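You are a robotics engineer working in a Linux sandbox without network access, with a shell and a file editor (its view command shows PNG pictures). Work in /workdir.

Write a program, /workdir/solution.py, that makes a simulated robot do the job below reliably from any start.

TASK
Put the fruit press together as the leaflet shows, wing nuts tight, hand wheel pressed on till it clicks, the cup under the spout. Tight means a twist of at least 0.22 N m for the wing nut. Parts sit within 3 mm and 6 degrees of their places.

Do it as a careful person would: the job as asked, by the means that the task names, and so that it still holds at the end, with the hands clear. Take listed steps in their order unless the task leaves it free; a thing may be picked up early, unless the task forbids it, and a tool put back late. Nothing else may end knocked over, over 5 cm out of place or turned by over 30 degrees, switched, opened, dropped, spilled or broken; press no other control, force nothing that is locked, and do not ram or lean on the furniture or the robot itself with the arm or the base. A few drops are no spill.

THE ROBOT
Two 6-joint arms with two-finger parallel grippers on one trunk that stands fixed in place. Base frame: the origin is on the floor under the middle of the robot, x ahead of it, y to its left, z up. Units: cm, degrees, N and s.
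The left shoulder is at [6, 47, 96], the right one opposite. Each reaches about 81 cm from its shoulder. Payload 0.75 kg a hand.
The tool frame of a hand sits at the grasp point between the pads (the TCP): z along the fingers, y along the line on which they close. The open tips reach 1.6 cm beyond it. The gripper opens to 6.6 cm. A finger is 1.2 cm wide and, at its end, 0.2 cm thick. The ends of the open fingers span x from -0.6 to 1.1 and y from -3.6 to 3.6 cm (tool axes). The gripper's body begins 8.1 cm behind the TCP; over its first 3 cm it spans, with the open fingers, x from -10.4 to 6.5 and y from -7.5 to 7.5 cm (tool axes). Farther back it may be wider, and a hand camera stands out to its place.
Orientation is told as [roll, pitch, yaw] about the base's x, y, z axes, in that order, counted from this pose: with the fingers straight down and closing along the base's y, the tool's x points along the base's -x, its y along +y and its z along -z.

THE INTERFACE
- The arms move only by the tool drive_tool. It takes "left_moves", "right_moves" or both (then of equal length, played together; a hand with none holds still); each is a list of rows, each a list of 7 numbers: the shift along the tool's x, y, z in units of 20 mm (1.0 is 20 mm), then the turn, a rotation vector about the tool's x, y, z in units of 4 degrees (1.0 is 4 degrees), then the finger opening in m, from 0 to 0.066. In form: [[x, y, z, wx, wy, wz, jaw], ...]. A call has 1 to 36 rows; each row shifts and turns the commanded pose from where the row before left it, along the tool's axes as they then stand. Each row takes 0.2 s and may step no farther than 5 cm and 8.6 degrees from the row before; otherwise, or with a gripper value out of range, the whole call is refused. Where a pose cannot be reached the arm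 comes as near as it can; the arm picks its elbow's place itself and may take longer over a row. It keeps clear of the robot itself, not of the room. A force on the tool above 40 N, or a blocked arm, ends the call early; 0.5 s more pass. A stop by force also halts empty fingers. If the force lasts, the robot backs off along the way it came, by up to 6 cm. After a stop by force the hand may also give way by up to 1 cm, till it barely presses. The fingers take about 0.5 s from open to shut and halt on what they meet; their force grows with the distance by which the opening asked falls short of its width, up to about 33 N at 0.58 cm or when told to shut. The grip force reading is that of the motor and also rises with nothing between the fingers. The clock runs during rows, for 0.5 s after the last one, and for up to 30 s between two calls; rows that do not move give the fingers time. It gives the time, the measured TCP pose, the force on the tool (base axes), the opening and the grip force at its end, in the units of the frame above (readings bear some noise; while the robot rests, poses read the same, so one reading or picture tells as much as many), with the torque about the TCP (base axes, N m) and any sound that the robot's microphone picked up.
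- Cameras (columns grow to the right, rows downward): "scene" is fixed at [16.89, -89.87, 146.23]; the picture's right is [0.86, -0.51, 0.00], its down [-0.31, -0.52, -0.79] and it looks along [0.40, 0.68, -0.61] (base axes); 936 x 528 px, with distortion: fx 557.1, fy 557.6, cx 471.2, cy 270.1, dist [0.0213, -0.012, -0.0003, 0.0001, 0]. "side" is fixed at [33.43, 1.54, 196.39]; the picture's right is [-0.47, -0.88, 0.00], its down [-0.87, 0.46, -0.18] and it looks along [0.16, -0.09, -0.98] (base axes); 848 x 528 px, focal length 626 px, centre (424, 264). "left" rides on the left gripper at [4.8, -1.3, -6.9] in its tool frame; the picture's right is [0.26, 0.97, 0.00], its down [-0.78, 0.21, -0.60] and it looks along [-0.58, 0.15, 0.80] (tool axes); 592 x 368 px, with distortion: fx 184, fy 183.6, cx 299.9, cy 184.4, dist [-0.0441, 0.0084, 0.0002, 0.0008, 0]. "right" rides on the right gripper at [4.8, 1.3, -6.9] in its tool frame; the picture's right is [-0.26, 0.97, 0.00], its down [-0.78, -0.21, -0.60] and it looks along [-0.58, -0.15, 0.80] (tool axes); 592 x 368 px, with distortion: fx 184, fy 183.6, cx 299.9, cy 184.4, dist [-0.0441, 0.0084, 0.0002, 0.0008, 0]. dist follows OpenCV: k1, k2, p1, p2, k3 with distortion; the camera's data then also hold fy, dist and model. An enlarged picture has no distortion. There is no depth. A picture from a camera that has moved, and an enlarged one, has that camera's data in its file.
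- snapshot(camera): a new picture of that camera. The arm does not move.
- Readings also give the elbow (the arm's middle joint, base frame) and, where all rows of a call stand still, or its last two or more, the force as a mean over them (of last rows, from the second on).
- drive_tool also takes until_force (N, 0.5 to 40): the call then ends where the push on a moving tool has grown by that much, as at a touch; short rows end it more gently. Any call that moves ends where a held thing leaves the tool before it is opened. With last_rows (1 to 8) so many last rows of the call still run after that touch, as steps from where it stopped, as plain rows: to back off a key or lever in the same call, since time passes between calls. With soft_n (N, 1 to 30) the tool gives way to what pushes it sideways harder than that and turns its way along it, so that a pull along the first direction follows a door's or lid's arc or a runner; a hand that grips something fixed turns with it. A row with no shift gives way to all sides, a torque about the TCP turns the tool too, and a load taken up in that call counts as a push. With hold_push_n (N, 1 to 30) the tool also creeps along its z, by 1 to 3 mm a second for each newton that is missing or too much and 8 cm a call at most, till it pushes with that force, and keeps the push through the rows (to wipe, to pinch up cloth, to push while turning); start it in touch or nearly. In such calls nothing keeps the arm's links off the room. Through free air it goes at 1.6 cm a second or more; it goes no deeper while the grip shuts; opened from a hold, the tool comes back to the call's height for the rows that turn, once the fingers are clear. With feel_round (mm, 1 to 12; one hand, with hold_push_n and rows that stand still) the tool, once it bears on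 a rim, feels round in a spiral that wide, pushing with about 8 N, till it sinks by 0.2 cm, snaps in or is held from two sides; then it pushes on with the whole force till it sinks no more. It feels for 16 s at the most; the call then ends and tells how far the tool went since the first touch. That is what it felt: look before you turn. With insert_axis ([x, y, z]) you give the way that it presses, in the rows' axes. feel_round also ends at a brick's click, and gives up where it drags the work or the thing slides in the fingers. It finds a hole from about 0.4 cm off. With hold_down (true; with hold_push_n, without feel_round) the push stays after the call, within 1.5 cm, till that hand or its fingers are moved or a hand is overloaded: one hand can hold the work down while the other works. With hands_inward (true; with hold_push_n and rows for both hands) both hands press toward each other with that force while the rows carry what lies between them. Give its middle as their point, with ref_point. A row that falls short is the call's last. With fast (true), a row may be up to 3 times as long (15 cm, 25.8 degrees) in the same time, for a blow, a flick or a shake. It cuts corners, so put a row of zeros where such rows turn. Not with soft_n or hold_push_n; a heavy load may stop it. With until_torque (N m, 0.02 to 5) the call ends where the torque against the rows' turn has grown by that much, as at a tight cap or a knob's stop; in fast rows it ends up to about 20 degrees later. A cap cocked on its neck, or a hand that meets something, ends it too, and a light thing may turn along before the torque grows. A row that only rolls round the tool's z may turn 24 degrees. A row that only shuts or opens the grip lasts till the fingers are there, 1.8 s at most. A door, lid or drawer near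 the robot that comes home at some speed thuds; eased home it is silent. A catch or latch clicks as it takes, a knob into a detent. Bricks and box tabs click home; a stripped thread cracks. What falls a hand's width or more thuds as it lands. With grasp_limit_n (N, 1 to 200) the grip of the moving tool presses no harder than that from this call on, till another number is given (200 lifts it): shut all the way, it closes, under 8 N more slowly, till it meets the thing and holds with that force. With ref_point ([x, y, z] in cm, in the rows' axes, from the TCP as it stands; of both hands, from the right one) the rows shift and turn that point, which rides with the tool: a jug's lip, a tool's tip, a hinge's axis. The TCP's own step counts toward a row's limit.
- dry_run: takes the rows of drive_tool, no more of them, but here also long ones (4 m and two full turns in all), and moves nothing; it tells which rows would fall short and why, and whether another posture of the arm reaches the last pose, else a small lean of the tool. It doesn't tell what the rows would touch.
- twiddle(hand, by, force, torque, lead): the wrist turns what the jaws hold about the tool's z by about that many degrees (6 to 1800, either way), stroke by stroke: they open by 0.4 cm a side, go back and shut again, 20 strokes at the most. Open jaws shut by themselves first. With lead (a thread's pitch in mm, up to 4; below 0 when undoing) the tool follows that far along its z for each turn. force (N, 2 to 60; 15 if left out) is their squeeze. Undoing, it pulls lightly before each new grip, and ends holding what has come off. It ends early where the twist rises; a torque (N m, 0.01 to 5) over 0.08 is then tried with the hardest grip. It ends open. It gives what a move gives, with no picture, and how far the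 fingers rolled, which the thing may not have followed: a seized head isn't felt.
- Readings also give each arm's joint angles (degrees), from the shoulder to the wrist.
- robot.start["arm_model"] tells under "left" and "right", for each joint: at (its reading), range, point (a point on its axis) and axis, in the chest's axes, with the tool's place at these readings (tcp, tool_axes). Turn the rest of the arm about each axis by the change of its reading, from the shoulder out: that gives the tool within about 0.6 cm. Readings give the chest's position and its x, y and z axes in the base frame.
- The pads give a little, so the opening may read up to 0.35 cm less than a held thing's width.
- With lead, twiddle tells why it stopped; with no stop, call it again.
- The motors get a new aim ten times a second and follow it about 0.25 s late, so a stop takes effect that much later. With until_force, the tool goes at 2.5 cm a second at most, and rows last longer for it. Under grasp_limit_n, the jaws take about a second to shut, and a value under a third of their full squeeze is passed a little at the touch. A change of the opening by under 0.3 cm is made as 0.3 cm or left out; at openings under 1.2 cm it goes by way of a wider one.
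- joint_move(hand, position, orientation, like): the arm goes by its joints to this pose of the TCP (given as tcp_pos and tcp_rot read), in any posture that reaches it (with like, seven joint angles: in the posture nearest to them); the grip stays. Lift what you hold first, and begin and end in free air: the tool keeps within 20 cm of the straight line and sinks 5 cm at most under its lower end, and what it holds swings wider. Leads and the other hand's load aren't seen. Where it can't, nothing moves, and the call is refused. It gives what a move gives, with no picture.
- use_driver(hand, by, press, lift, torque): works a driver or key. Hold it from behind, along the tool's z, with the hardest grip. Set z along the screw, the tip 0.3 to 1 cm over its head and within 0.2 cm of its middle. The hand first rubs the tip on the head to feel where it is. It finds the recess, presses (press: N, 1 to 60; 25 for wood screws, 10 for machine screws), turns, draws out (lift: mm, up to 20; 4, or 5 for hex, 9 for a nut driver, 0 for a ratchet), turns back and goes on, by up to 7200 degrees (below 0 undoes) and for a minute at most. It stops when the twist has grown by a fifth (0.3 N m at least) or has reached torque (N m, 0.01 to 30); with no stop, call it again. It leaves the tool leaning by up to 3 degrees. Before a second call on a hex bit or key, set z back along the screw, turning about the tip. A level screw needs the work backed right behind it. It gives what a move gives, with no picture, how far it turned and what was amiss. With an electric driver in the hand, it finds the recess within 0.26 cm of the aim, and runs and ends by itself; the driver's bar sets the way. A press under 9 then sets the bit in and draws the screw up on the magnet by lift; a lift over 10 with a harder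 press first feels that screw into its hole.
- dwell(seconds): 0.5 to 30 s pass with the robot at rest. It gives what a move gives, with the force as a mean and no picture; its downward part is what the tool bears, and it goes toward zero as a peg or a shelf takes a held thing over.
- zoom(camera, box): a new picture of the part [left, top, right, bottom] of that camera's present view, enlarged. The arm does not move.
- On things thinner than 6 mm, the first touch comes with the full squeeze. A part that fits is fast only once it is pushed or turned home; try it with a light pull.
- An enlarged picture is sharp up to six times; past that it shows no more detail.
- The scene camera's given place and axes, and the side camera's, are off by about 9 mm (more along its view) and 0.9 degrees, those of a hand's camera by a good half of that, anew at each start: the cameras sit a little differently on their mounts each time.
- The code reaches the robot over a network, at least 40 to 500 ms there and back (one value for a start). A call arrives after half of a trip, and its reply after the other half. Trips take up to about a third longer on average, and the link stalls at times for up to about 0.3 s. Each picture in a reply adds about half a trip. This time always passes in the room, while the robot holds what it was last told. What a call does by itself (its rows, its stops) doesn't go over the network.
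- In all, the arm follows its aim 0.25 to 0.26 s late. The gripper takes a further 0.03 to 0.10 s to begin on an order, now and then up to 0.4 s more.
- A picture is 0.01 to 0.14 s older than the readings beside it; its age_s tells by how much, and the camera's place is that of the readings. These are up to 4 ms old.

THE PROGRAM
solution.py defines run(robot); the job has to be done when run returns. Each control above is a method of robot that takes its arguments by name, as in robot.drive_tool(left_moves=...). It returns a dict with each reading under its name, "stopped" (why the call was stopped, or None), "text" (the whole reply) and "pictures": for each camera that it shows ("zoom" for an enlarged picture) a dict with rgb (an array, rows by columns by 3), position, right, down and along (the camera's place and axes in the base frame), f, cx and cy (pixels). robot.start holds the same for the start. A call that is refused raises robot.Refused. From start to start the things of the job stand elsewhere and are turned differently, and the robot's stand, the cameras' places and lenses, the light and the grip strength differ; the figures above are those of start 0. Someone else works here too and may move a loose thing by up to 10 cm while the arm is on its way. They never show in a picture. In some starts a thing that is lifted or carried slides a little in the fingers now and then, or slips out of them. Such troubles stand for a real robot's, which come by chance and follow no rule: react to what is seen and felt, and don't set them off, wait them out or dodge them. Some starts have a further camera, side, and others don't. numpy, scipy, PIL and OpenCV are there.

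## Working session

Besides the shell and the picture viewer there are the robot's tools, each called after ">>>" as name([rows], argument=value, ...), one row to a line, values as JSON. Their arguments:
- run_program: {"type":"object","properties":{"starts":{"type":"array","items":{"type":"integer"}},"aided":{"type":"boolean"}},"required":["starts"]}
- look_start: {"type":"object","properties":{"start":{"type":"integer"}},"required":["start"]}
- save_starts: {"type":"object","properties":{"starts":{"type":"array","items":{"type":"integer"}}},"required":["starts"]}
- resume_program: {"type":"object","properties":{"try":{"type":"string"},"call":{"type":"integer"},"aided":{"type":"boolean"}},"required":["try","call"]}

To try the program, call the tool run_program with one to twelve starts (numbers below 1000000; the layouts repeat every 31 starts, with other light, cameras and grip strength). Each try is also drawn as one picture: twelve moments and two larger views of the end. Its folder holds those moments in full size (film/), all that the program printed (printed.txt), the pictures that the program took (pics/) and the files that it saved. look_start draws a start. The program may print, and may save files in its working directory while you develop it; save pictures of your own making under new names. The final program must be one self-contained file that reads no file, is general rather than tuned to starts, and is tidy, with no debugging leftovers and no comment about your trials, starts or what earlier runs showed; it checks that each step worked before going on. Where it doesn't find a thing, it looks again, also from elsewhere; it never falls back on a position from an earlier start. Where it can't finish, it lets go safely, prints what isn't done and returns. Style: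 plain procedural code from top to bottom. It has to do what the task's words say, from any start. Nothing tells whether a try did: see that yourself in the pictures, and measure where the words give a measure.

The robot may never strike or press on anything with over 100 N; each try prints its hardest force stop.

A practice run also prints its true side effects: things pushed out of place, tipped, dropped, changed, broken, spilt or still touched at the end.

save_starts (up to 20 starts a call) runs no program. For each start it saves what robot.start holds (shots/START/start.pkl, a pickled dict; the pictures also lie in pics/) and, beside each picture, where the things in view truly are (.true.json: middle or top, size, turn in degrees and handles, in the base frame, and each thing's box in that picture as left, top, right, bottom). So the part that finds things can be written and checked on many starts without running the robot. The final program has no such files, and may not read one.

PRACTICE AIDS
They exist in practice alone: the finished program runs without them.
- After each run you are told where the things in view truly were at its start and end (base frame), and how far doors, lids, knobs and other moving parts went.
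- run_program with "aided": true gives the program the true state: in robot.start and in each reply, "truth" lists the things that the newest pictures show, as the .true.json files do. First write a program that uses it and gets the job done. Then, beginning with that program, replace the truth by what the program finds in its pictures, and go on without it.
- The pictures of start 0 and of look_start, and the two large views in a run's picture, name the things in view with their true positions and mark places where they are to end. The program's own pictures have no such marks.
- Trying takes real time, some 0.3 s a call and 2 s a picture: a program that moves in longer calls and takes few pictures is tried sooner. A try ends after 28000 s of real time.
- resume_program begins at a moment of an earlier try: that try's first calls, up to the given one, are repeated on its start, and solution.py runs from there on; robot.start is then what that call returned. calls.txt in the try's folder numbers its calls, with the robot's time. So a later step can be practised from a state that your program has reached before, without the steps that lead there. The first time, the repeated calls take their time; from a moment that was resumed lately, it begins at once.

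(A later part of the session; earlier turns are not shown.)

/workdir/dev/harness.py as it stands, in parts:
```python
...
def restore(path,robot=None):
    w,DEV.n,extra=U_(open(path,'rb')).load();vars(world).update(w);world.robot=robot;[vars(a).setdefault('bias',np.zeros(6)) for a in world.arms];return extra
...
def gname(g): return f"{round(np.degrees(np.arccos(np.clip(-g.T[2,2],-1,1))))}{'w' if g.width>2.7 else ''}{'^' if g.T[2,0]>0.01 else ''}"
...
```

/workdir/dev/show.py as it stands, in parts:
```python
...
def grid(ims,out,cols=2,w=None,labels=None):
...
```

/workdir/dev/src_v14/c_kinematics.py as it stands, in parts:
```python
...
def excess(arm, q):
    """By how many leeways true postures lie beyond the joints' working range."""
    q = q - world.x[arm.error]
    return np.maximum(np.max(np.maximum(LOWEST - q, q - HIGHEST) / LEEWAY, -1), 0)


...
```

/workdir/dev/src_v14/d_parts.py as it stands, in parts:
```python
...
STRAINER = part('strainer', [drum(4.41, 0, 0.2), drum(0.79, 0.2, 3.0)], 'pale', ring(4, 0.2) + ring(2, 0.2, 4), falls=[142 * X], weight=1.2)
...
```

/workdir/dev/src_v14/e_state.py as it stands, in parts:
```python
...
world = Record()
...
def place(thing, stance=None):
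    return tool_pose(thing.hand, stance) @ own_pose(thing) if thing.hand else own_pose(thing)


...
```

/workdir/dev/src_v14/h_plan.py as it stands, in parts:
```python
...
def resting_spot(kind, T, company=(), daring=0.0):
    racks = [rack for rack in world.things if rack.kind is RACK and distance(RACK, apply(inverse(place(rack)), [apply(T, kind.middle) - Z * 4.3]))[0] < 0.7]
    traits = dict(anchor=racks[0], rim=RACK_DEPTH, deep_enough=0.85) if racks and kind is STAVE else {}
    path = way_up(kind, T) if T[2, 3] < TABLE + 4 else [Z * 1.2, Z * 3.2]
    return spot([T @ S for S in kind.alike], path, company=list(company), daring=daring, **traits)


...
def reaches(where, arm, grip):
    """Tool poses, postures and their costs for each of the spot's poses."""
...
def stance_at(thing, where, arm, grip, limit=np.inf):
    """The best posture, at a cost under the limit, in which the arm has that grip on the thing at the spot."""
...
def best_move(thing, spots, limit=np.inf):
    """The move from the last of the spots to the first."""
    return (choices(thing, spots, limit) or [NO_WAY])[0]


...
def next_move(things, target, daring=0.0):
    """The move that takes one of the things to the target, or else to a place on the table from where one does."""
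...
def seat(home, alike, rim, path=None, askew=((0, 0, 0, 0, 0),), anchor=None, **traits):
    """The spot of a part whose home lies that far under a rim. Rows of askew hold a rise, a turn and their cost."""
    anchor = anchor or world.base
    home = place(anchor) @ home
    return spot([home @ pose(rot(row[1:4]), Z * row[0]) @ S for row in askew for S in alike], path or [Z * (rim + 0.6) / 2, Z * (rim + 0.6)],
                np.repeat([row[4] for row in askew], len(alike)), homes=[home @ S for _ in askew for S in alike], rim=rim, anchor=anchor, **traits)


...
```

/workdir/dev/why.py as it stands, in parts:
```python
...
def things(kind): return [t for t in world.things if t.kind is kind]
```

View /workdir/pics/m1.jpg

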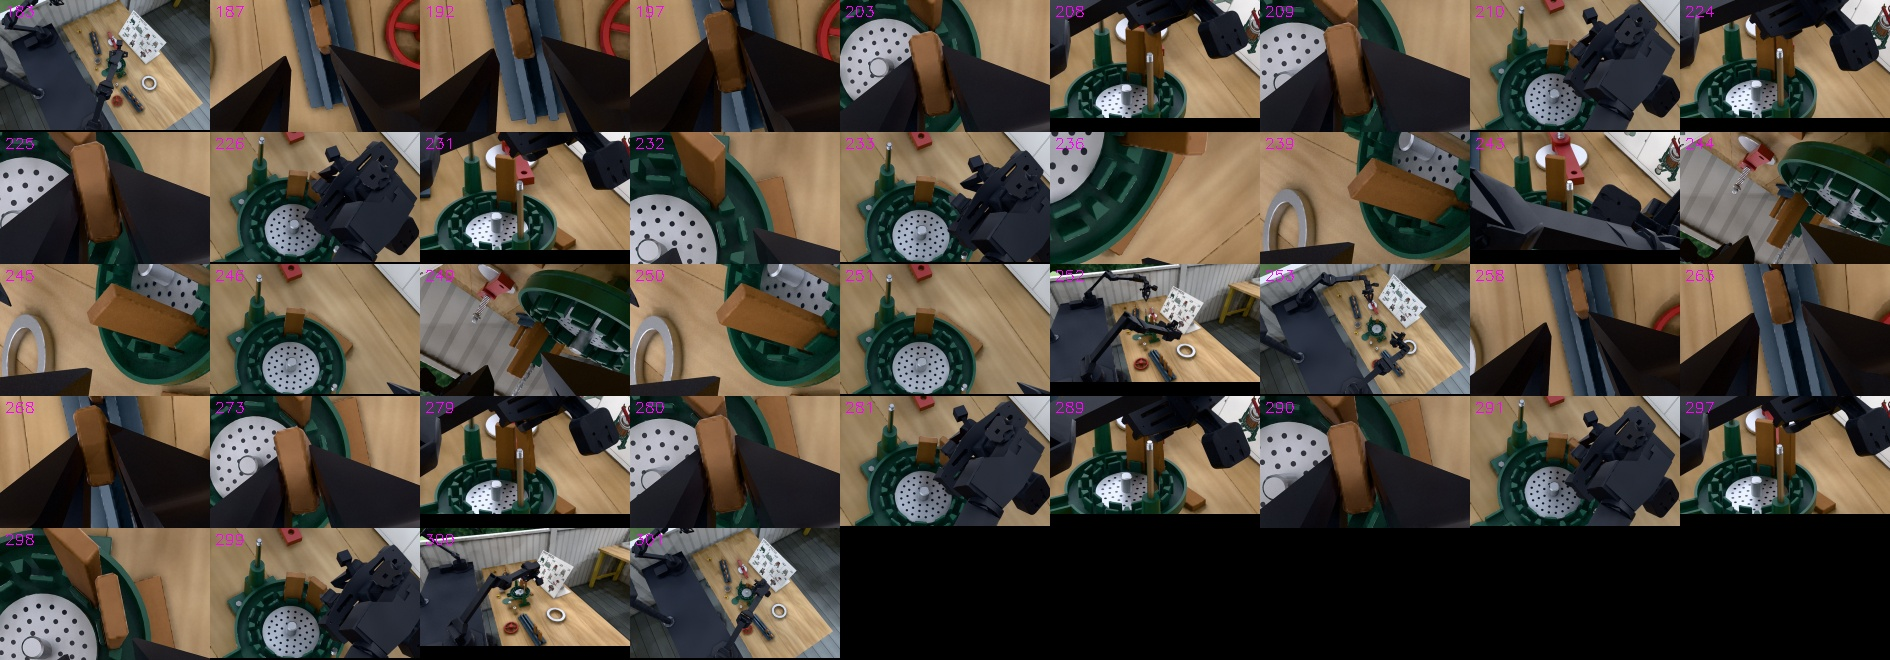

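View /workdir/pics/m.jpg

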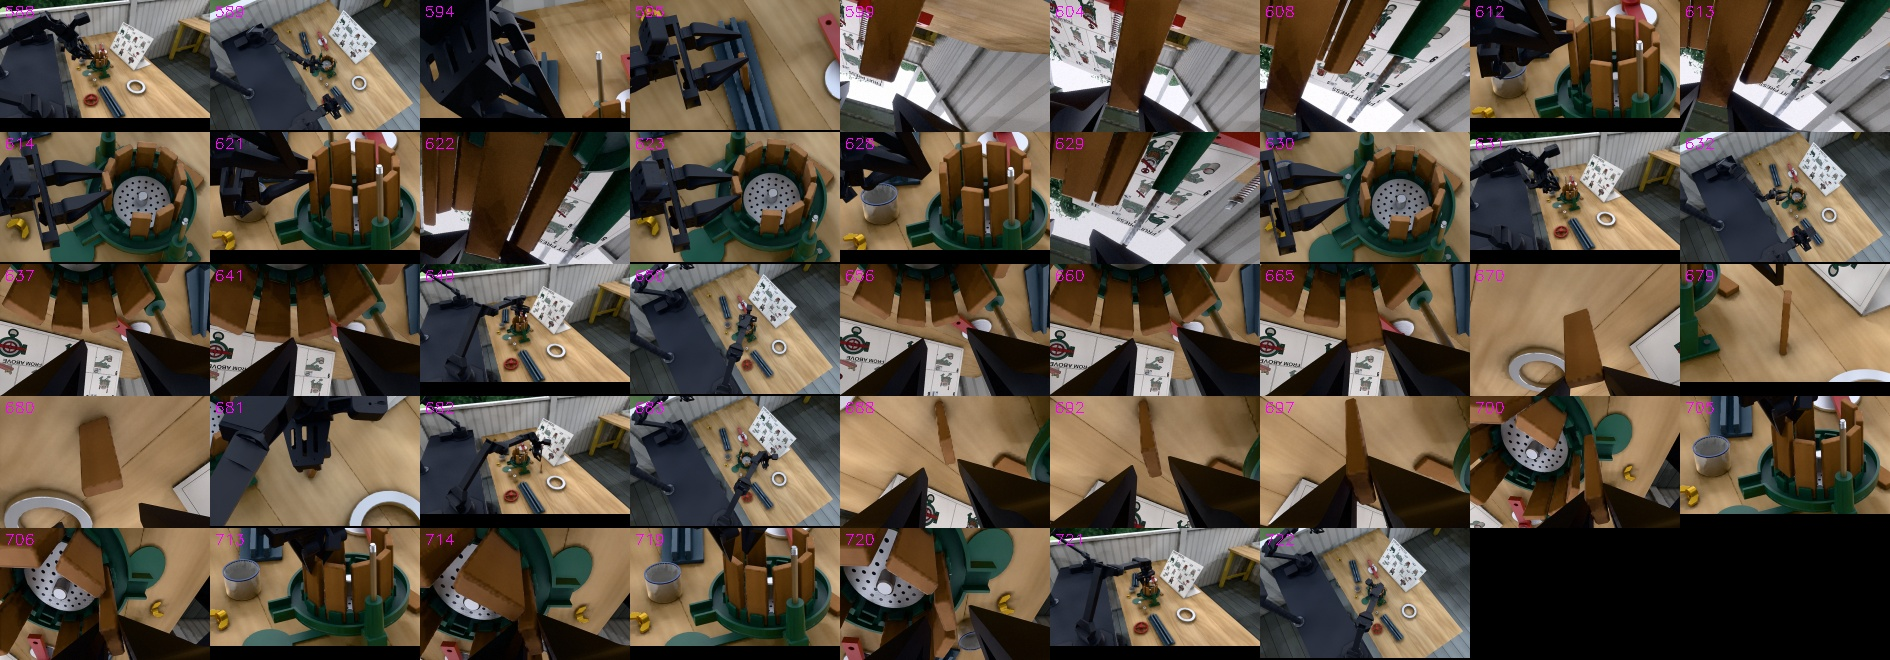

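```bash
cd /workdir/dev; echo "STOP=1" > cfg.py; python build.py dev; sed -n '/^def clearance/,/^def [a-z_]*(/p' src/b_solids.py; grep -n "skin" src/b_solids.py; sed -n '/^def spot/,/^def overturned/p' src/h_plan.py; python - <<'E'
import cv2,glob
from show import grid
N=[208,209,210,224,225,226];F=[glob.glob(f'/workdir/runs/072_start1037/pics/{n}_*.png')[0] for n in N]
grid([cv2.imread(f)[...,::-1] for f in F],'/workdir/pics/m.jpg',3,620,N)
E
```

```text
2 lines
def clearance(shapes, others, enough, too_little=0.0):
    """The least distance from a list of (model, pose) to a scenery, exact between the two bounds."""
    least = enough
    for a, A in shapes:
        T = others.into @ A
        R, half = T[:, :3, :3], a.high - a.middle
        offset = R @ a.middle + T[:, :3, 3] - others.middles
        apart = np.maximum(np.abs(offset) - np.abs(R) @ half - others.halves,
                           np.abs(offset[:, None] @ R)[:, 0] - (others.halves[:, None] @ np.abs(R))[:, 0] - half).max(1)
        for k in np.nonzero(apart < max(least, 0))[0]:
            b = others.shapes[k][0]
            for m, points in ((b, apply(T[k], a.skin)), (a, apply(inverse(T[k]), b.skin))):
                inside = np.abs(points - m.middle) < m.high - m.middle + max(least, 0)
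                points = points[inside[:, 0] & inside[:, 1] & inside[:, 2]]
                if len(points):
                    least = min(least, distance(m, points).min())
            if least < too_little:
                return least
    return least


def blocks(m, eye, points):
33:                  skin=np.vstack([corners] + [spaced(a, b, 0.7) for a, b in edges]),
52:    return Record(drum=[x, y, z0, z1, r, r_top, bore], skin=np.vstack([c.marks[::2, :3] for c in rings]),
63:               skin=np.vstack([s.skin for s in solids if hasattr(s, 'skin')]), **traits)
67:    m.low, m.high = m.skin.min(0), m.skin.max(0)
69:    m.radius = norm(m.skin - m.middle).max()
105:            for m, points in ((b, apply(T[k], a.skin)), (a, apply(inverse(T[k]), b.skin))):
def spot(places, path, costs=0.0, **traits):
    """Where a part stands or is to stand: poses that will do, the shifts that lead out of there and any swings made there."""
    places = np.array(places)
    usual = dict(homes=places, rim=0.0, deep_enough=None, anchor=world.base, arms=world.arms, grips=None, company=[], daring=0.0, finish=None, swings=[])
    where = Record(places=places, path=np.array(path, float), costs=costs + np.zeros(len(places)), known={}, **{**usual, **traits})
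    where.origin = place(where.anchor)
    return where


def slide_out(way):
    return [Z * 0.45 + way / 2, Z * 0.45 + way, Z * 2.5 + way * 1.15]


def way_up(kind, T):
    """Shifts that lift a part off the table: straight up, or first out from under the press."""
    press, outward = scenery(shapes_of([world.base])), unit((apply(T, kind.middle) - place(world.base)[:3, 3]) * [1, 1, 0])
    paths = [[Z * 1.2, Z * 3.2], slide_out(outward * 2.6), slide_out(outward * 4.5)]
    free = [clearance([(kind, shifted(T, path[-1] + Z * z)) for z in (0, 1, 2)], press, 0.3) > 0.2 for path in paths]
    return paths[np.argmax(free)]


def resting_spot(kind, T, company=(), daring=0.0):
    racks = [rack for rack in world.things if rack.kind is RACK and distance(RACK, apply(inverse(place(rack)), [apply(T, kind.middle) - Z * 4.3]))[0] < 0.7]
    traits = dict(anchor=racks[0], rim=RACK_DEPTH, deep_enough=0.85) if racks and kind is STAVE else {}
    path = way_up(kind, T) if T[2, 3] < TABLE + 4 else [Z * 1.2, Z * 3.2]
    return spot([T @ S for S in kind.alike], path, company=list(company), daring=daring, **traits)


def landing(kind, T, company):
    """A place on the table to put a part. Where the fingers reach lower than the part does, it is let go a little above."""
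    rises = np.repeat([0, 0.5, 1.2], len(kind.alike))
    homes = np.tile(T @ np.array(kind.alike), (3, 1, 1))
    return spot(pose(np.eye(3), np.outer(rises, Z)) @ homes, way_up(kind, T), 8 * rises, homes=homes, company=list(company), daring=0.3 * (kind is NUT))


def room():
    T = at(*place(world.base)[:2, 3], TABLE)
    return [(TABLE_TOP, T), (WALL, T), (TRUNK, np.eye(4))]


def strain(arm, q):
    """How awkward postures are; infinite for those that the arm can't take."""
    _, shoulder, elbow, roll, bend, twist = np.moveaxis(q - world.x[arm.error], -1, 0)
    cost = ((np.maximum(45 - elbow, 0) / 9) ** 2 + np.maximum(28 - np.abs(bend), 0) / 8 + (roll / 100) ** 2 +
            (twist / 130) ** 2 + np.maximum(bend - 105, 0) / 8 + np.maximum(shoulder - 65, 0) / 2)
    return np.where((excess(arm, q) == 0) & (np.abs(bend) > 7), cost, np.inf)


def joints_for(arm, T, near=NEUTRAL):
    return backward(arm, shifted(T, -world.x[arm.stand]), near)


def tool_at(arm, q):
    return shifted(forward(arm, q), world.x[arm.stand])


def room_left(arm, q, opening, others, daring=0.0):
    """The clearance of the fingers, or that of the rest of the arm less what it needs on top."""
    shapes = arm_shapes(arm, q, opening)
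    if abs(q[4]) > 70 and clearance(shapes[2:3], scenery(shapes[4:5]), 1.0) < 0.5:
        return -1.0
    least = clearance(shapes[:1], others, 1.0 - daring, -daring)
    spare = 0.5 + max(daring - 0.2, 0)
    return daring + (clearance(shapes[1:5], others, least + spare, -daring) - spare if least > -daring else least)


def reaches(where, arm, grip):
    """Tool poses, postures and their costs for each of the spot's poses."""
    key = arm, grip
    if key not in where.known:
        tools = where.places @ grip.T
        Q = joints_for(arm, tools)
        costs = where.costs + np.where(tools[:, 2, 3] + (tools[:, 2, :3] @ HAND_CORNERS.T).min(1) > TABLE + 0.3, strain(arm, Q), np.inf)
        out = Q
        for motion in [at(*where.path[-1]), *where.swings] if costs.min() < np.inf else []:
            last, out = out, joints_for(arm, motion @ tools, out)
            costs = np.maximum(costs, where.costs + (np.maximum(45 - out[:, 2], 0) / 9) ** 2)
            costs[(excess(arm, out) > 0) | (np.abs(out - last).max(1) > 80) | (out[:, 4] * np.sign(Q[:, 4]) < LEAP)] = np.inf
        where.known[key] = tools, Q, costs
    return where.known[key]


def squeeze_cost(room):
    return 3 * (1 - room) ** 2 + 10 * max(0.45 - room, 0) if room > TIGHT else np.inf


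def try_stance(thing, where, arm, grip, k):
    """What it costs the arm to have that grip on the thing in the spot's k-th pose, and how it gets away."""
    if 'others' not in where.known:
        where.known['others'] = scenery(shapes_of([t for t in world.things if t is not thing and not t.hand]) + room() + where.company)
    others, (tool, q, cost) = where.known['others'], [column[k] for column in reaches(where, arm, grip)]
    least = room_left(arm, q, grip.width, others, where.daring)
    for motion in [at(*shift) for shift in where.path] + where.swings:
        if least > TIGHT:
            least = min(least, room_left(arm, joints_for(arm, motion @ tool, q), grip.width, others, where.daring))
    if least <= TIGHT:
        return NO_WAY
    stance = way_out(arm, q, grip, others, scenery([(thing.kind, where.places[k])]), least, where.daring)
    return Record(cost=cost + stance.cost, q=q, index=k, way=stance.way, opening=stance.opening, spot=where)


def stance_at(thing, where, arm, grip, limit=np.inf):
    """The best posture, at a cost under the limit, in which the arm has that grip on the thing at the spot."""
    costs, best = reaches(where, arm, grip)[2], NO_WAY
    for k in np.argsort(costs)[:72]:
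        if costs[k] >= min(best.cost, limit) - 0.3:
            break
        key = arm, grip, k
        if key not in where.known:
            where.known[key] = try_stance(thing, where, arm, grip, k)
        if where.known[key].cost < min(best.cost - 0.2, limit):
            best = where.known[key]
    return best


def way_out(arm, q, grip, others, own, least=1.0, daring=0.0):
    """The best opening and way for the hand to draw back from its own part, past the others."""
    T = tool_at(arm, q)
    best = Record(cost=np.inf, way=-4.5 * T[:3, 2], opening=grip.width + LEAST_SPARE)
    for opening, extra in ((grip.opening, 0), (grip.width + LEAST_SPARE, 1.5)):
        most = min(least, room_left(arm, q, opening, others, daring)) if extra + squeeze_cost(least) < best.cost else 0
        for way in (-T[:3, 2], unit(Z - T[:3, 2]), Z) if most > daring or extra else ():
            if extra + squeeze_cost(most) > best.cost - 0.3:
                break
            back = joints_for(arm, shifted(T, np.outer([0.7, 1.5, 3, 4.5], way)), q)
            tight = most if excess(arm, back).max() <= excess(arm, q) and np.abs(back - q).max() < 35 else 0
            for posture in back:
                if tight > TIGHT:
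                    tight = min(tight, room_left(arm, posture, opening, others, daring) + 0.05, room_left(arm, posture, opening, own, daring) + 0.25)
            if extra + squeeze_cost(tight) < best.cost - 0.1:
                best = Record(cost=extra + squeeze_cost(tight), way=way * 4.5, opening=opening)
    return best


def mistrust(arm, grip):
    """The grip's cost, raised by failed moves with it or its like."""
    return grip.cost + sum(1.5 * (move.grip.family is grip.family) + 1.5 * (move.grip is grip) + (move.arm is arm) for move in world.failures)


def choices(thing, spots, limit=np.inf, count=1, arms=None):
    """The best few pairs of arm and grip that serve at all of the spots, best first."""
    every = spots[0].grips or thing.kind.grips
    suited = [grip for grip in every if (spots[-1].places[:, 2, :3] @ grip.up).max() > 0.98]
    pairs = [([reaches(where, arm, grip)[2].min() for where in spots], arm, grip) for arm in arms or spots[0].arms for grip in suited or every]
    found = []
    for bounds, arm, grip in sorted(pairs, key=lambda pair: sum(pair[0]) + mistrust(*pair[1:])):
        cost, stances = sum(bounds) + mistrust(arm, grip), []
        if cost >= limit:
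            break
        for where, bound in zip(spots, bounds):
            if cost < limit:
                stances.append(stance_at(thing, where, arm, grip, limit - cost + bound))
                cost += stances[-1].cost - bound
        if cost < limit:
            found.append(Record(cost=cost, thing=thing, arm=arm, grip=grip, put=stances[0], take=stances[-1]))
            found.sort(key=lambda move: move.cost)
            limit = found[count - 1].cost - 0.4 if len(found) >= count else limit
    return found[:count]


def best_move(thing, spots, limit=np.inf):
    """The move from the last of the spots to the first."""
    return (choices(thing, spots, limit) or [NO_WAY])[0]


def free_places(thing, wishes, company=()):
    """Empty places on the table for the thing, sorted by how well one of the moves in each list of wishes serves there."""
    kind, press = thing.kind, place(world.base)[:3, 3]
    grid = np.array([(x, y, TABLE) for x in np.arange(press[0] - 21.5, press[0] + 16, 2) for y in np.arange(-44, 45, 2)])
    shapes = shapes_of([t for t in world.things if t is not thing and not t.hand]) + list(company)
    space = np.min([distance(m, apply(inverse(T), grid + Z * z)) for m, T in shapes for z in (0.3, 2.5, 6)], 0)
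    space = np.minimum(space - min(np.abs(np.r_[kind.low[:2], kind.high[:2]])), grid[:, 0] - press[0] + 23)
    grid, space = grid[space > 1.1], space[space > 1.1]
    yaws = [0] if len(kind.alike) >= len(ROUND) else range(0, 360 if kind is NUT else 180, 20)
    places = np.vstack([pose(turns(2, np.full(len(grid), yaw)), grid) for yaw in yaws]) @ kind.rests[0]
    costs = np.tile(8 / space, len(yaws))
    for moves in wishes:
        tools = [places[:, None] @ np.array(kind.alike) @ move.grip.T for move in moves]
        costs = costs + np.min([move.cost + strain(move.arm, joints_for(move.arm, T)).min(1) for move, T in zip(moves, tools)], 0)
    others = scenery(shapes)
    while costs.min() < np.inf:
        T = places[costs.argmin()]
        costs[(norm(places[:, :3, 3] - T[:3, 3]) < 4.5) & (norm(places[:, :3, 0] - T[:3, 0]) < 0.4)] = np.inf
        if clearance([(kind, T)], others, 1.1) > 1.0:
            yield landing(kind, T, company)


def onward_cost(thing, target, stop, limit):
    """What it costs to go on from the stop to the target. A nut that is let go there rolls onto either wing."""
    rolls = (20, -20) if thing.kind is NUT else (0,)
    sources = [resting_spot(thing.kind, stop.homes[0] @ at(yaw=a), stop.company, stop.daring) for a in rolls]
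    direct = [best_move(thing, [target, source], limit).cost for source in sources]
    if min(direct) == np.inf:
        return np.inf
    return np.mean([cost if cost < np.inf else min(direct) + best_move(thing, [source]).cost + 14 for cost, source in zip(direct, sources)])


def relay(thing, source, target, puts, limit, company=()):
    """The cheapest pair of moves by way of a free place on the table, told as its first move at the cost of both."""
    best = NO_WAY
    takes = [move for arm in world.arms for move in choices(thing, [source], count=len(puts) + 1, arms=[arm])]
    for stop in islice(free_places(thing, [puts, takes], company), 12 if limit < np.inf else 60) if takes else []:
        later = onward_cost(thing, target, stop, limit - 6)
        first = best_move(thing, [stop, source], limit - 5 - later) if later < limit else NO_WAY
        if first is not NO_WAY:
            best = first
            best.cost = limit = first.cost + later + 4
        if limit < puts[0].cost + 9:
            break
    return best


def next_move(things, target, daring=0.0):
    """The move that takes one of the things to the target, or else to a place on the table from where one does."""
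    sources, best = [(thing, resting_spot(thing.kind, place(thing), daring=daring)) for thing in things], NO_WAY
    for thing, source in sources:
        best = min(best, best_move(thing, [target, source], best.cost), key=lambda move: move.cost)
    for count in (5, 40):
        if best is NO_WAY or count == 5 and best.cost > best_move(things[0], [target]).cost + 8:
            puts = choices(things[0], [target], count=count)
            for thing, source in sorted(sources, key=lambda s: best_move(s[0], s[1:]).cost)[:2] if puts else []:
                best = min(best, relay(thing, source, target, puts, best.cost), key=lambda move: move.cost)
    return best


def aside_move(thing, kept_free=()):
    """A move to a place on the table from where the part can be fetched when the press stands built round it."""
    target = thing.kind.seat()
    for count, daring in ((5, 0), (40, 0), (40, 0.25), (40, 0.5), (40, 0.75)):
        source, puts = resting_spot(thing.kind, place(thing), daring=daring), choices(thing, [target], count=count)
        move = relay(thing, source, target, puts, np.inf, [(BUILT, place(world.base)), *kept_free]) if puts else NO_WAY
        if move is not NO_WAY:
            break
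    return move


def overturned(kind, T):
```

View /workdir/pics/m.jpg

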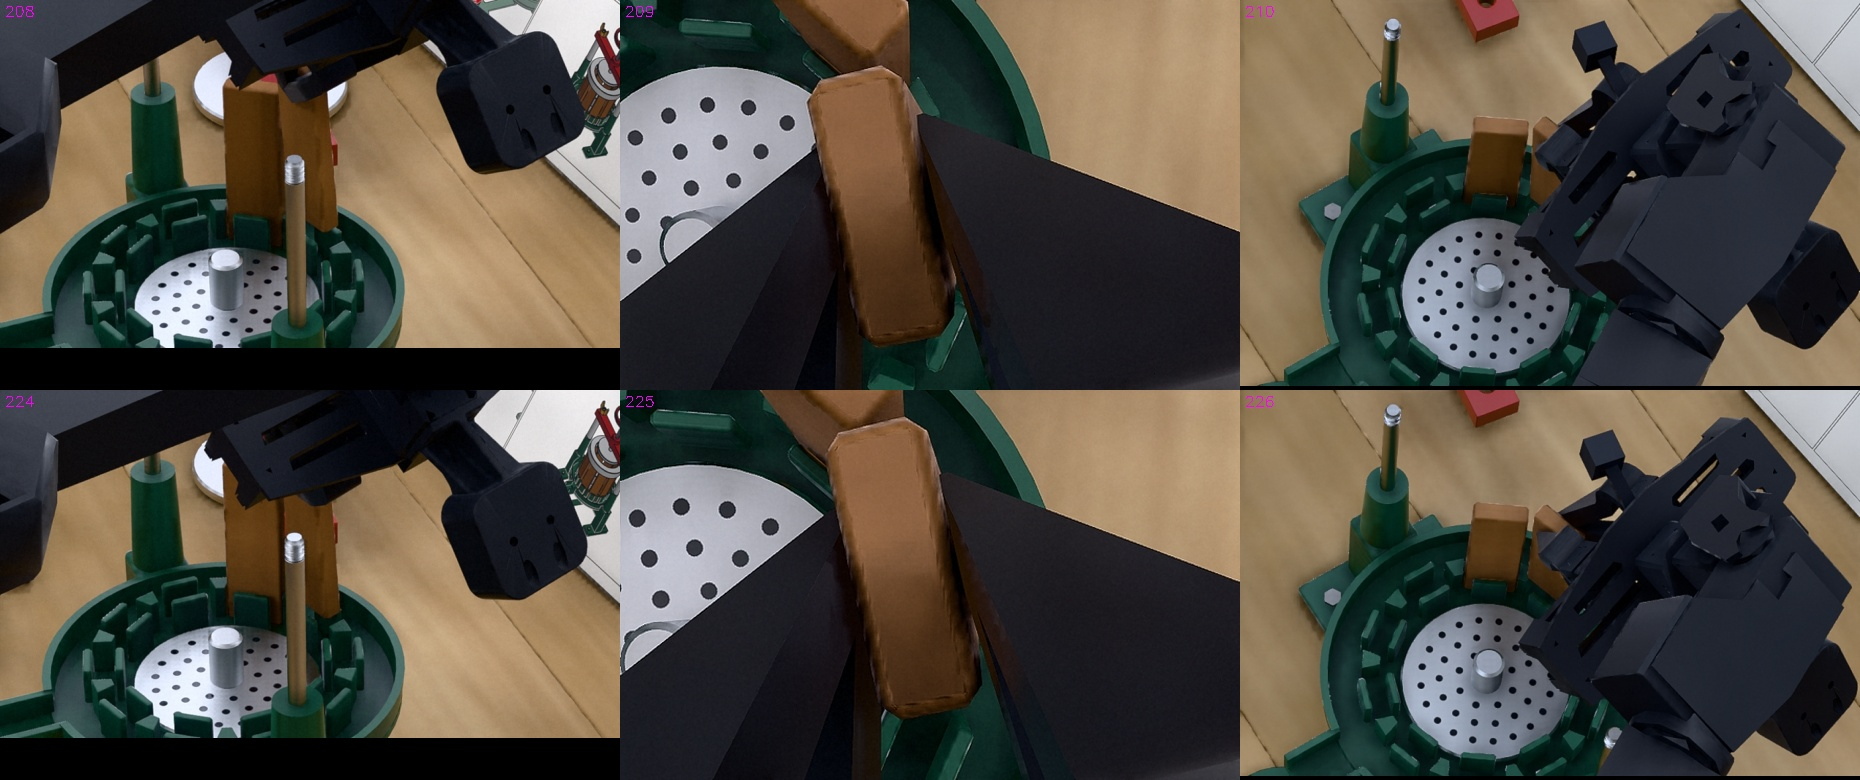

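>>> run_program(starts=[1042], aided=true)

```text
start 1042: the program ran to its end; ended at 72 s after 51 calls; force stops 0; side effects: none; picture: runs/073_start1042/film.png
truly, at the start (base frame, cm): oak stave middle [56.8, 38.5, 79.3], turned -90.0 degrees; oak stave middle [56.8, 33.3, 79.3], turned -90.0 degrees; oak stave middle [56.7, 28.1, 79.3], turned -90.0 degrees; oak stave middle [56.7, 22.9, 79.3], turned -90.0 degrees; oak stave middle [56.7, 17.7, 79.3], turned -90.0 degrees; oak stave middle [59.7, -24.2, 79.3], turned -93.0 degrees; oak stave middle [59.4, -29.4, 79.3], turned -93.0 degrees; oak stave middle [59.1, -34.5, 79.3], turned -93.0 degrees; oak stave middle [58.9, -39.7, 79.3], turned -93.0 degrees; oak stave middle [58.6, -44.9, 79.3], turned -93.0 degrees; post sleeve middle [59.6, 8.2, 77.0], turned 91.0 degrees; post sleeve middle [60.6, -12.8, 77.0], turned -161.0 degrees; strainer disc middle [44.2, 35.2, 75.5], turned -57.0 degrees; basket hoop middle [75.8, -27.0, 74.7], turned -153.0 degrees; press yoke middle [74.1, 12.7, 79.3], turned 71.0 degrees; enamel juice cup middle [49.5, 5.0, 75.9], turned 110.0 degrees
truly, at the end (base frame, cm): oak stave middle [56.8, 38.5, 79.3], turned -90.0 degrees; oak stave middle [56.8, 33.3, 79.3], turned -90.0 degrees; oak stave middle [56.7, 28.1, 79.3], turned -90.0 degrees; oak stave middle [56.7, 22.9, 79.3], turned -90.0 degrees; oak stave middle [56.7, 17.7, 79.3], turned -90.0 degrees; oak stave middle [59.7, -24.2, 79.3], turned -93.0 degrees; oak stave middle [59.4, -29.4, 79.3], turned -93.0 degrees; oak stave middle [59.1, -34.5, 79.3], turned -93.0 degrees; oak stave middle [58.9, -39.7, 79.3], turned -93.0 degrees; oak stave middle [58.6, -44.9, 79.3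], turned -93.0 degrees; post sleeve middle [59.6, 8.2, 77.0], turned 91.0 degrees; post sleeve middle [60.6, -12.8, 77.0], turned -161.0 degrees; strainer disc middle [44.2, 35.2, 75.5], turned -57.0 degrees; basket hoop middle [75.8, -27.0, 74.7], turned -153.0 degrees; press yoke middle [74.1, 12.7, 79.3], turned 71.0 degrees; enamel juice cup middle [49.5, 5.0, 75.9], turned 110.0 degrees
```

```bash
cd /workdir; cp dev/solution_072.py solution.py; d=$(ls -d runs/07*_start1042 | tail -1); echo $d; ls $d; tail -32 $d/log.txt | cut -c1-150
```

```text
runs/073_start1042
bad
calls.txt
ck_51.pkl
film
film.png
log.txt
pics
printed.txt
readings.txt
solution.py
views.pkl
[43]  search sleeve 10 61.5,-12.8,74.0 98 s1.13|92.6,17.3,74.0 -156 s0.46 2.2s
[46]  search sleeve 3 61.5,-12.9,74.0 -51 s1.67|62.5,-9.1,74.0 -37 s0.47 0.5s
[46]  search nut 10 57.8,-18.8,74.8 -125 s0.91|55.7,45.8,74.8 123 s0.69 2.0s
[48]  search nut 2 57.7,-18.7,74.8 -128 s1.15|56.3,-21.8,74.8 -29 s0.20 0.4s
[48]  search nut 10 55.7,45.8,74.8 122 s0.69|46.9,-32.9,74.8 -166 s0.43 2.0s
[51]  search nut 3 55.6,45.9,74.8 120 s1.14|59.0,42.1,74.8 -116 s0.22 0.5s
[51]   base [65.92 -0.05 73.98] 0 
[51]   leaflet [89.07 -2.75 74.  ] -2 
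[51]   rack [57.57 28.19 73.97] -90 
[51]   stave [57.6  38.75 74.79] -90 
[51]   stave [57.58 33.55 74.79] -90 
[51]   stave [57.57 28.35 74.79] -90 
[51]   stave [57.56 23.15 74.79] -90 
[51]   stave [57.54 17.95 74.79] -90 
[51]   rack [ 60.09 -34.73  74.  ] 87 
[51]   stave [ 59.63 -45.15  74.83] 87 
[51]   stave [ 59.88 -39.95  74.83] 87 
[51]   stave [ 60.14 -34.76  74.82] 87 
[51]   stave [ 60.4  -29.57  74.82] 87 
[51]   stave [ 60.65 -24.37  74.81] 87 
[51]   yoke [75.02 12.75 74.  ] 71 
[51]   wheel [ 48.86 -29.78  73.99] 79 
[51]   hoop [ 76.72 -27.05  73.99] 6 
[51]   strainer [44.97 35.29 74.02] -38 
[51]   cup [50.36  4.96 73.99] 173 
[51]   sleeve [60.44  8.2  74.  ] -111 
[51]   sleeve [ 61.48 -12.84  74.03] -50 
[51]   nut [ 57.69 -18.71  74.85] -126 
[51]   nut [55.61 45.88 74.85] 121 
[51] lost []
[51] == CHECKPOINT 1 survey real 108 cpu 51 mem 349
[51] END real 108 cpu 51
```

```bash
cd /workdir/dev; cat why.py; cat > t_s.py <<'E'
from why import *
import time
DEV.log=open('/dev/null','w')
restore('/workdir/runs/073_start1042/ck_51.pkl')
t=things(STRAINER)[0];target=STRAINER.seat()
for arm in world.arms:
    print(arm.name,arm.shoulder,world.x[arm.stand],world.x[arm.error])
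    for g in STRAINER.grips:
        tools,Q,c=reaches(target,arm,g);k=np.argmin(c)
        s=stance_at(t,target,arm,g)
        ex=excess(arm,Q);j=np.argmin(ex)
        print('  ',gname(g),round(c.min(),1),int((c<np.inf).sum()),round(s.cost,1),Q[k if c.min()<np.inf else j],round(ex.min(),1))
print('take',best_move(t,[resting_spot(STRAINER,place(t))]).cost)
print('next',next_move([t],target).cost)
E
python t_s.py; sed -n '/^def nudging_move/,/where the parts belong/p' src/h_plan.py | head -110; grep -n "TABLE_TOP" src/d_parts.py
```

```text
from harness import *
NAMES=['fing','palm','mount','lens','fore']
def why(thing,where,arm,label=''):
    out=[]
    for g in thing.kind.grips:
        tools,Q,c=reaches(where,arm,g)
        if not np.isfinite(c.min()): continue
        s=stance_at(thing,where,arm,g)
        if s: out.append(f'{gname(g)}={s.cost:.1f}');continue
        k=c.argmin();oth=[t for t in world.things if t is not thing];sh=arm_shapes(arm,Q[k],g.opening)[:5]
        O=list(zip([t.kind.name for t in oth]+['table','wall','trunk','self'],shapes_of(oth)+room()+[(thing.kind,where.places[k])]))
        d,n=min((clearance([a],scenery([o]),2)-(0.5 if i else 0),NAMES[i]+'/'+on) for i,a in enumerate(sh) for on,o in O)
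        out.append(f'{gname(g)}:{n}{d:.1f}')
    print(label,arm.name,' '.join(out))
def things(kind): return [t for t in world.things if t.kind is kind]
right [  6.   -47.01  95.99] [ 0.02  0.15 -0.06] [ 0.38 -0.04 -0.29 -1.68 -1.23 -0.18]
   0 inf 0 inf [37.81 67.51 23.84  0.05 88.68 37.73] 1.3
   0 inf 0 inf [  38.16   67.47   23.84    0.05   88.72 -141.92] 1.3
   12 inf 0 inf [39.9  67.57 23.84 -7.73 79.44 40.63] 1.3
   12^ inf 0 inf [  40.28   67.65   23.84   -7.79   79.41 -138.98] 1.3
   24 inf 0 inf [ 42.1   68.38  23.84 -16.75  70.31  45.26] 1.3
   24^ inf 0 inf [  42.48   68.6    23.84  -16.89   70.21 -134.28] 1.3
   33 inf 0 inf [ 43.74  69.52  23.84 -24.73  63.76  50.21] 1.3
   33^ inf 0 inf [  44.12   69.85   23.84  -24.94   63.62 -129.26] 1.3
   42 inf 0 inf [38.41 71.05 23.84 -2.22 43.18  3.38] 2.3
   42^ inf 0 inf [  38.43   71.51   23.84   -2.26   42.73 -176.56] 2.8
   50 inf 0 inf [ 41.73  72.82  23.84 -18.42 130.39 155.75] 4.1
   50^ inf 0 inf [  38.51   70.91   29.1    -3.65   30.09 -175.24] 2.2
   58 2.8 2 inf [38.56 67.07 40.34 -8.17 14.78  9.26] 0.0
   58^ 3.9 1 inf [ 34.92  67.63  40.5   38.07  18.29 136.34] 0.0
   66 3.7 2 inf [ 42.5   67.8   44.   -78.92  17.08  86.19] 0.0
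   66^ 3.8 2 inf [ 42.6   67.78  45.47 -83.63  16.95 -88.85] 0.0
   74 2.8 3 inf [ 38.68  66.47  52.56  10.92 -13.21  -9.87] 0.0
   74^ inf 0 inf [  38.69   66.97   53.08 -169.81   14.23   -9.12] 0.0
left [ 6.   46.99 95.99] [ 0.17 -0.14 -0.1 ] [-0.14  0.08 -0.52  1.56 -0.36 -0.09]
   0 inf 0 inf [-37.94  67.48  23.84  -0.02  88.74 -38.02] 1.2
   0 inf 0 inf [-38.3   67.44  23.84  -0.02  88.78 141.62] 1.2
   12 inf 0 inf [-40.05  67.53  23.84   7.81  79.55 -40.94] 1.2
   12^ inf 0 inf [-40.43  67.62  23.84   7.88  79.52 138.67] 1.2
   24 inf 0 inf [-42.26  68.35  23.84  16.88  70.46 -45.57] 1.2
   24^ inf 0 inf [-42.64  68.57  23.84  17.02  70.36 133.97] 1.2
   33 inf 0 inf [-43.92  69.49  23.84  24.88  63.96 -50.52] 1.2
   33^ inf 0 inf [-44.29  69.82  23.84  25.09  63.82 128.95] 1.2
   42 inf 0 inf [-38.6   71.01  23.84   2.6   43.27  -3.9 ] 2.1
   42^ inf 0 inf [-38.63  71.47  23.84   2.65  42.81 176.03] 2.6
   50 inf 0 inf [ -41.81   72.8    23.84   18.23  130.51 -156.04] 3.9
   50^ inf 0 inf [-38.72  70.52  29.8    4.29  29.84 174.46] 1.6
   58 2.7 2 inf [-38.78  66.81  40.79   9.58  14.69 -10.8 ] 0.0
   58^ 3.7 3 inf [ -35.14   67.27   41.13  -37.74   17.86 -136.78] 0.0
   66 3.6 2 inf [-42.72  67.64  44.25  79.2   17.44 -86.6 ] 0.0
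   66^ 3.7 2 inf [-42.82  67.62  45.71  83.79  17.31  88.55] 0.0
   74 2.5 3 inf [-38.91  66.26  52.91 -12.48 -13.39  11.31] 0.0
   74^ inf 0 inf [ -34.63   67.7    51.43 -134.01   17.9   -40.86] 0.0
take 0.0007015131393239532
next inf
def nudging_move(thing):
    """A move in which the fingertips push the thing along the table, to where there is more room to grasp it."""
    T, best = place(thing), NO_WAY
    others = scenery(shapes_of([t for t in world.things if t is not thing]))
    point = apply(T, thing.kind.middle) * [1, 1, 0] + Z * (TABLE + 0.5)
    for shift in np.array(ring(4.5, 0, 16)) if T[2, 3] < TABLE + 4 else []:
        rooms = [clearance([(thing.kind, shifted(T, shift * share))], others, 6) for share in (0.3, 0.6, 1)]
        later = min(best_move(thing, [resting_spot(thing.kind, shifted(T, shift))]).cost, 20) - rooms[-1] if min(rooms) > 0.3 else np.inf
        move = shoving_move(thing, point, shift) if later < best.cost else NO_WAY
        if move.cost + later < best.cost:
            best, move.cost = move, move.cost + later
    return best


def within_grasp(thing, T, limit=np.inf):
    """Whether the fingers could get round the thing at that pose, with only the press in their way."""
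    where = resting_spot(thing.kind, T, daring=0.5)
    where.known['others'] = scenery(shapes_of([world.base]) + room())
    return best_move(thing, [where], limit) is not NO_WAY


def raking_move(thing):
    """A move in which the foot of a stave sweeps the thing along the table, to where it can be grasped."""
    T, best = place(thing), NO_WAY
    others, own = scenery(shapes_of([t for t in world.things if t is not thing])), scenery(shapes_of([thing]))
    for yaw in range(0, 360, 15):
        behind = at(*apply(T, thing.kind.middle)[:2], TABLE, yaw) @ at(y=-thing.kind.radius - 1.3)
        shift = behind[:3, 1] * 7.5

        def slides(kind, start):
            return clearance([(kind, shifted(start, shift * share)) for share in (0, 0.3, 0.6, 1)], others, 0.5) > 0.3

        if slides(thing.kind, shifted(T, shift / 7)) and within_grasp(thing, shifted(T, shift * 0.8), 8):
            places = [behind @ pose(turns(0, -ahead) @ turns(1, aside)) @ S for ahead in (0, 15, 30, 45) for aside in range(-30, 31, 10) for S in HALVES]
            places = [shifted(S, Z * (TABLE + 0.3 - apply(S, STAVE.skin)[:, 2].min())) for S in places]
            places = [S for S in places if slides(STAVE, S) and clearance([(STAVE, S)], own, 0.5) > 0.2]
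            if places:
                target = spot(places, [Z * 1.5, Z * 3], np.array([6 * abs(S[2, 0]) for S in places]), swings=[at(*shift / 2), at(*shift)],
                              finish=partial(rake, thing, shift))
                later = min(best_move(thing, [resting_spot(thing.kind, shifted(T, shift * 0.7))]).cost, 20)
                for stave in loose(STAVE):
                    move = best_move(stave, [target, resting_spot(STAVE, place(stave))], best.cost - later)
                    if move is not NO_WAY:
                        best, move.cost = move, move.cost + later
    return best


def small_parts():
    return [thing for thing in world.things if thing.kind in (SLEEVE, NUT, WHEEL, CUP) and not thing.seated]


def rescuing_move(kind):
    """A move that takes a part which is needed later from where the growing press would shut it in."""
    for thing in small_parts() if kind in (STRAINER, STAVE) else []:
        if norm(gap(place(thing), place(world.base))[:2]) < 25:
            later = best_move(thing, [resting_spot(thing.kind, place(thing), [(BUILT, place(world.base))])])
            if later.cost > 7 and later.cost >= best_move(thing, [resting_spot(thing.kind, place(thing))]).cost + 3:
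                move = aside_move(thing) if within_grasp(thing, place(thing)) else raking_move(thing)
                if move is not NO_WAY:
                    return move
    return NO_WAY


def clearing_move(things, seat_for):
    """A move that takes away another part which leaves the things no room."""
    places = [place(things[0])[:3, 3], place(world.base)[:3, 3] * [1, 0, 1] - X * 16]
    for other in sorted(set(small_parts()) - set(things), key=lambda other: norm(place(other)[:3, 3] - places).min())[:5]:
        world.things.remove(other)
        wish = next_move(things, seat_for())
        world.things.append(other)
        if wish is not NO_WAY:
            move = aside_move(other, [(ELBOW_ROOM, at(*stance.spot.places[0][:2, 3], TABLE)) for stance in (wish.take, wish.put)])
            if move is not NO_WAY:
                return move
    return NO_WAY


def moving_shapes(arm, q):
    shapes = arm_shapes(arm, q, arm.opening)
    return shapes[:5] + ([(arm.held.kind, tool_at(arm, q) @ own_pose(arm.held))] if arm.held else [])


def hindrances(arm):
    other = world.arms[arm is world.arms[0]]
    return scenery(shapes_of([t for t in world.things if t is not arm.held]) + room() +
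                   arm_shapes(other, true_joints(other), other.opening))


def raised(arm, q, height):
    """The posture with the tool at least that high, drawn in as far as the arm's length calls for."""
    T = tool_at(arm, q)
    T[2, 3] = max(T[2, 3], height)
    wrist = T[:3, 3] - T[:3, 2] * HAND - arm.shoulder
    too_far = norm(wrist[:2]) - np.sqrt(max(58.5 ** 2 - wrist[2] ** 2, 100))
    T[:2, 3] -= unit(wrist[:2]) * max(too_far, 0)
    return np.clip(joints_for(arm, T, q), LOWEST + world.x[arm.error], HIGHEST + world.x[arm.error])


def open_air(arm, start, others):
    """The nearest posture well clear of everything that the tool can go to in a straight line."""
    T, least = tool_at(arm, start), clearance(moving_shapes(arm, start), others, ROOMY)
    inward = unit((arm.shoulder - T[:3, 3]) * [1, 1, 0])
    ways = [Z, -T[:3, 2], Z - T[:3, 2], 3 * Z + inward, Z + inward] + [apply(at(yaw=a), inward + Z / 2) for a in range(0, 360, 40)]
    best, cost = start, 12 * (ROOMY - least)
    for way in ways:
        q, worst = start, least
        for length in np.arange(1.0, min(cost, 14)):
            last, q = q, joints_for(arm, shifted(T, unit(way) * length), q)
            room = clearance(moving_shapes(arm, q), others, ROOMY)
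            worst = min(worst, room)
117:TABLE_TOP = model(box(-25, 47, -68, 68, -5, 0, marked=False))
```

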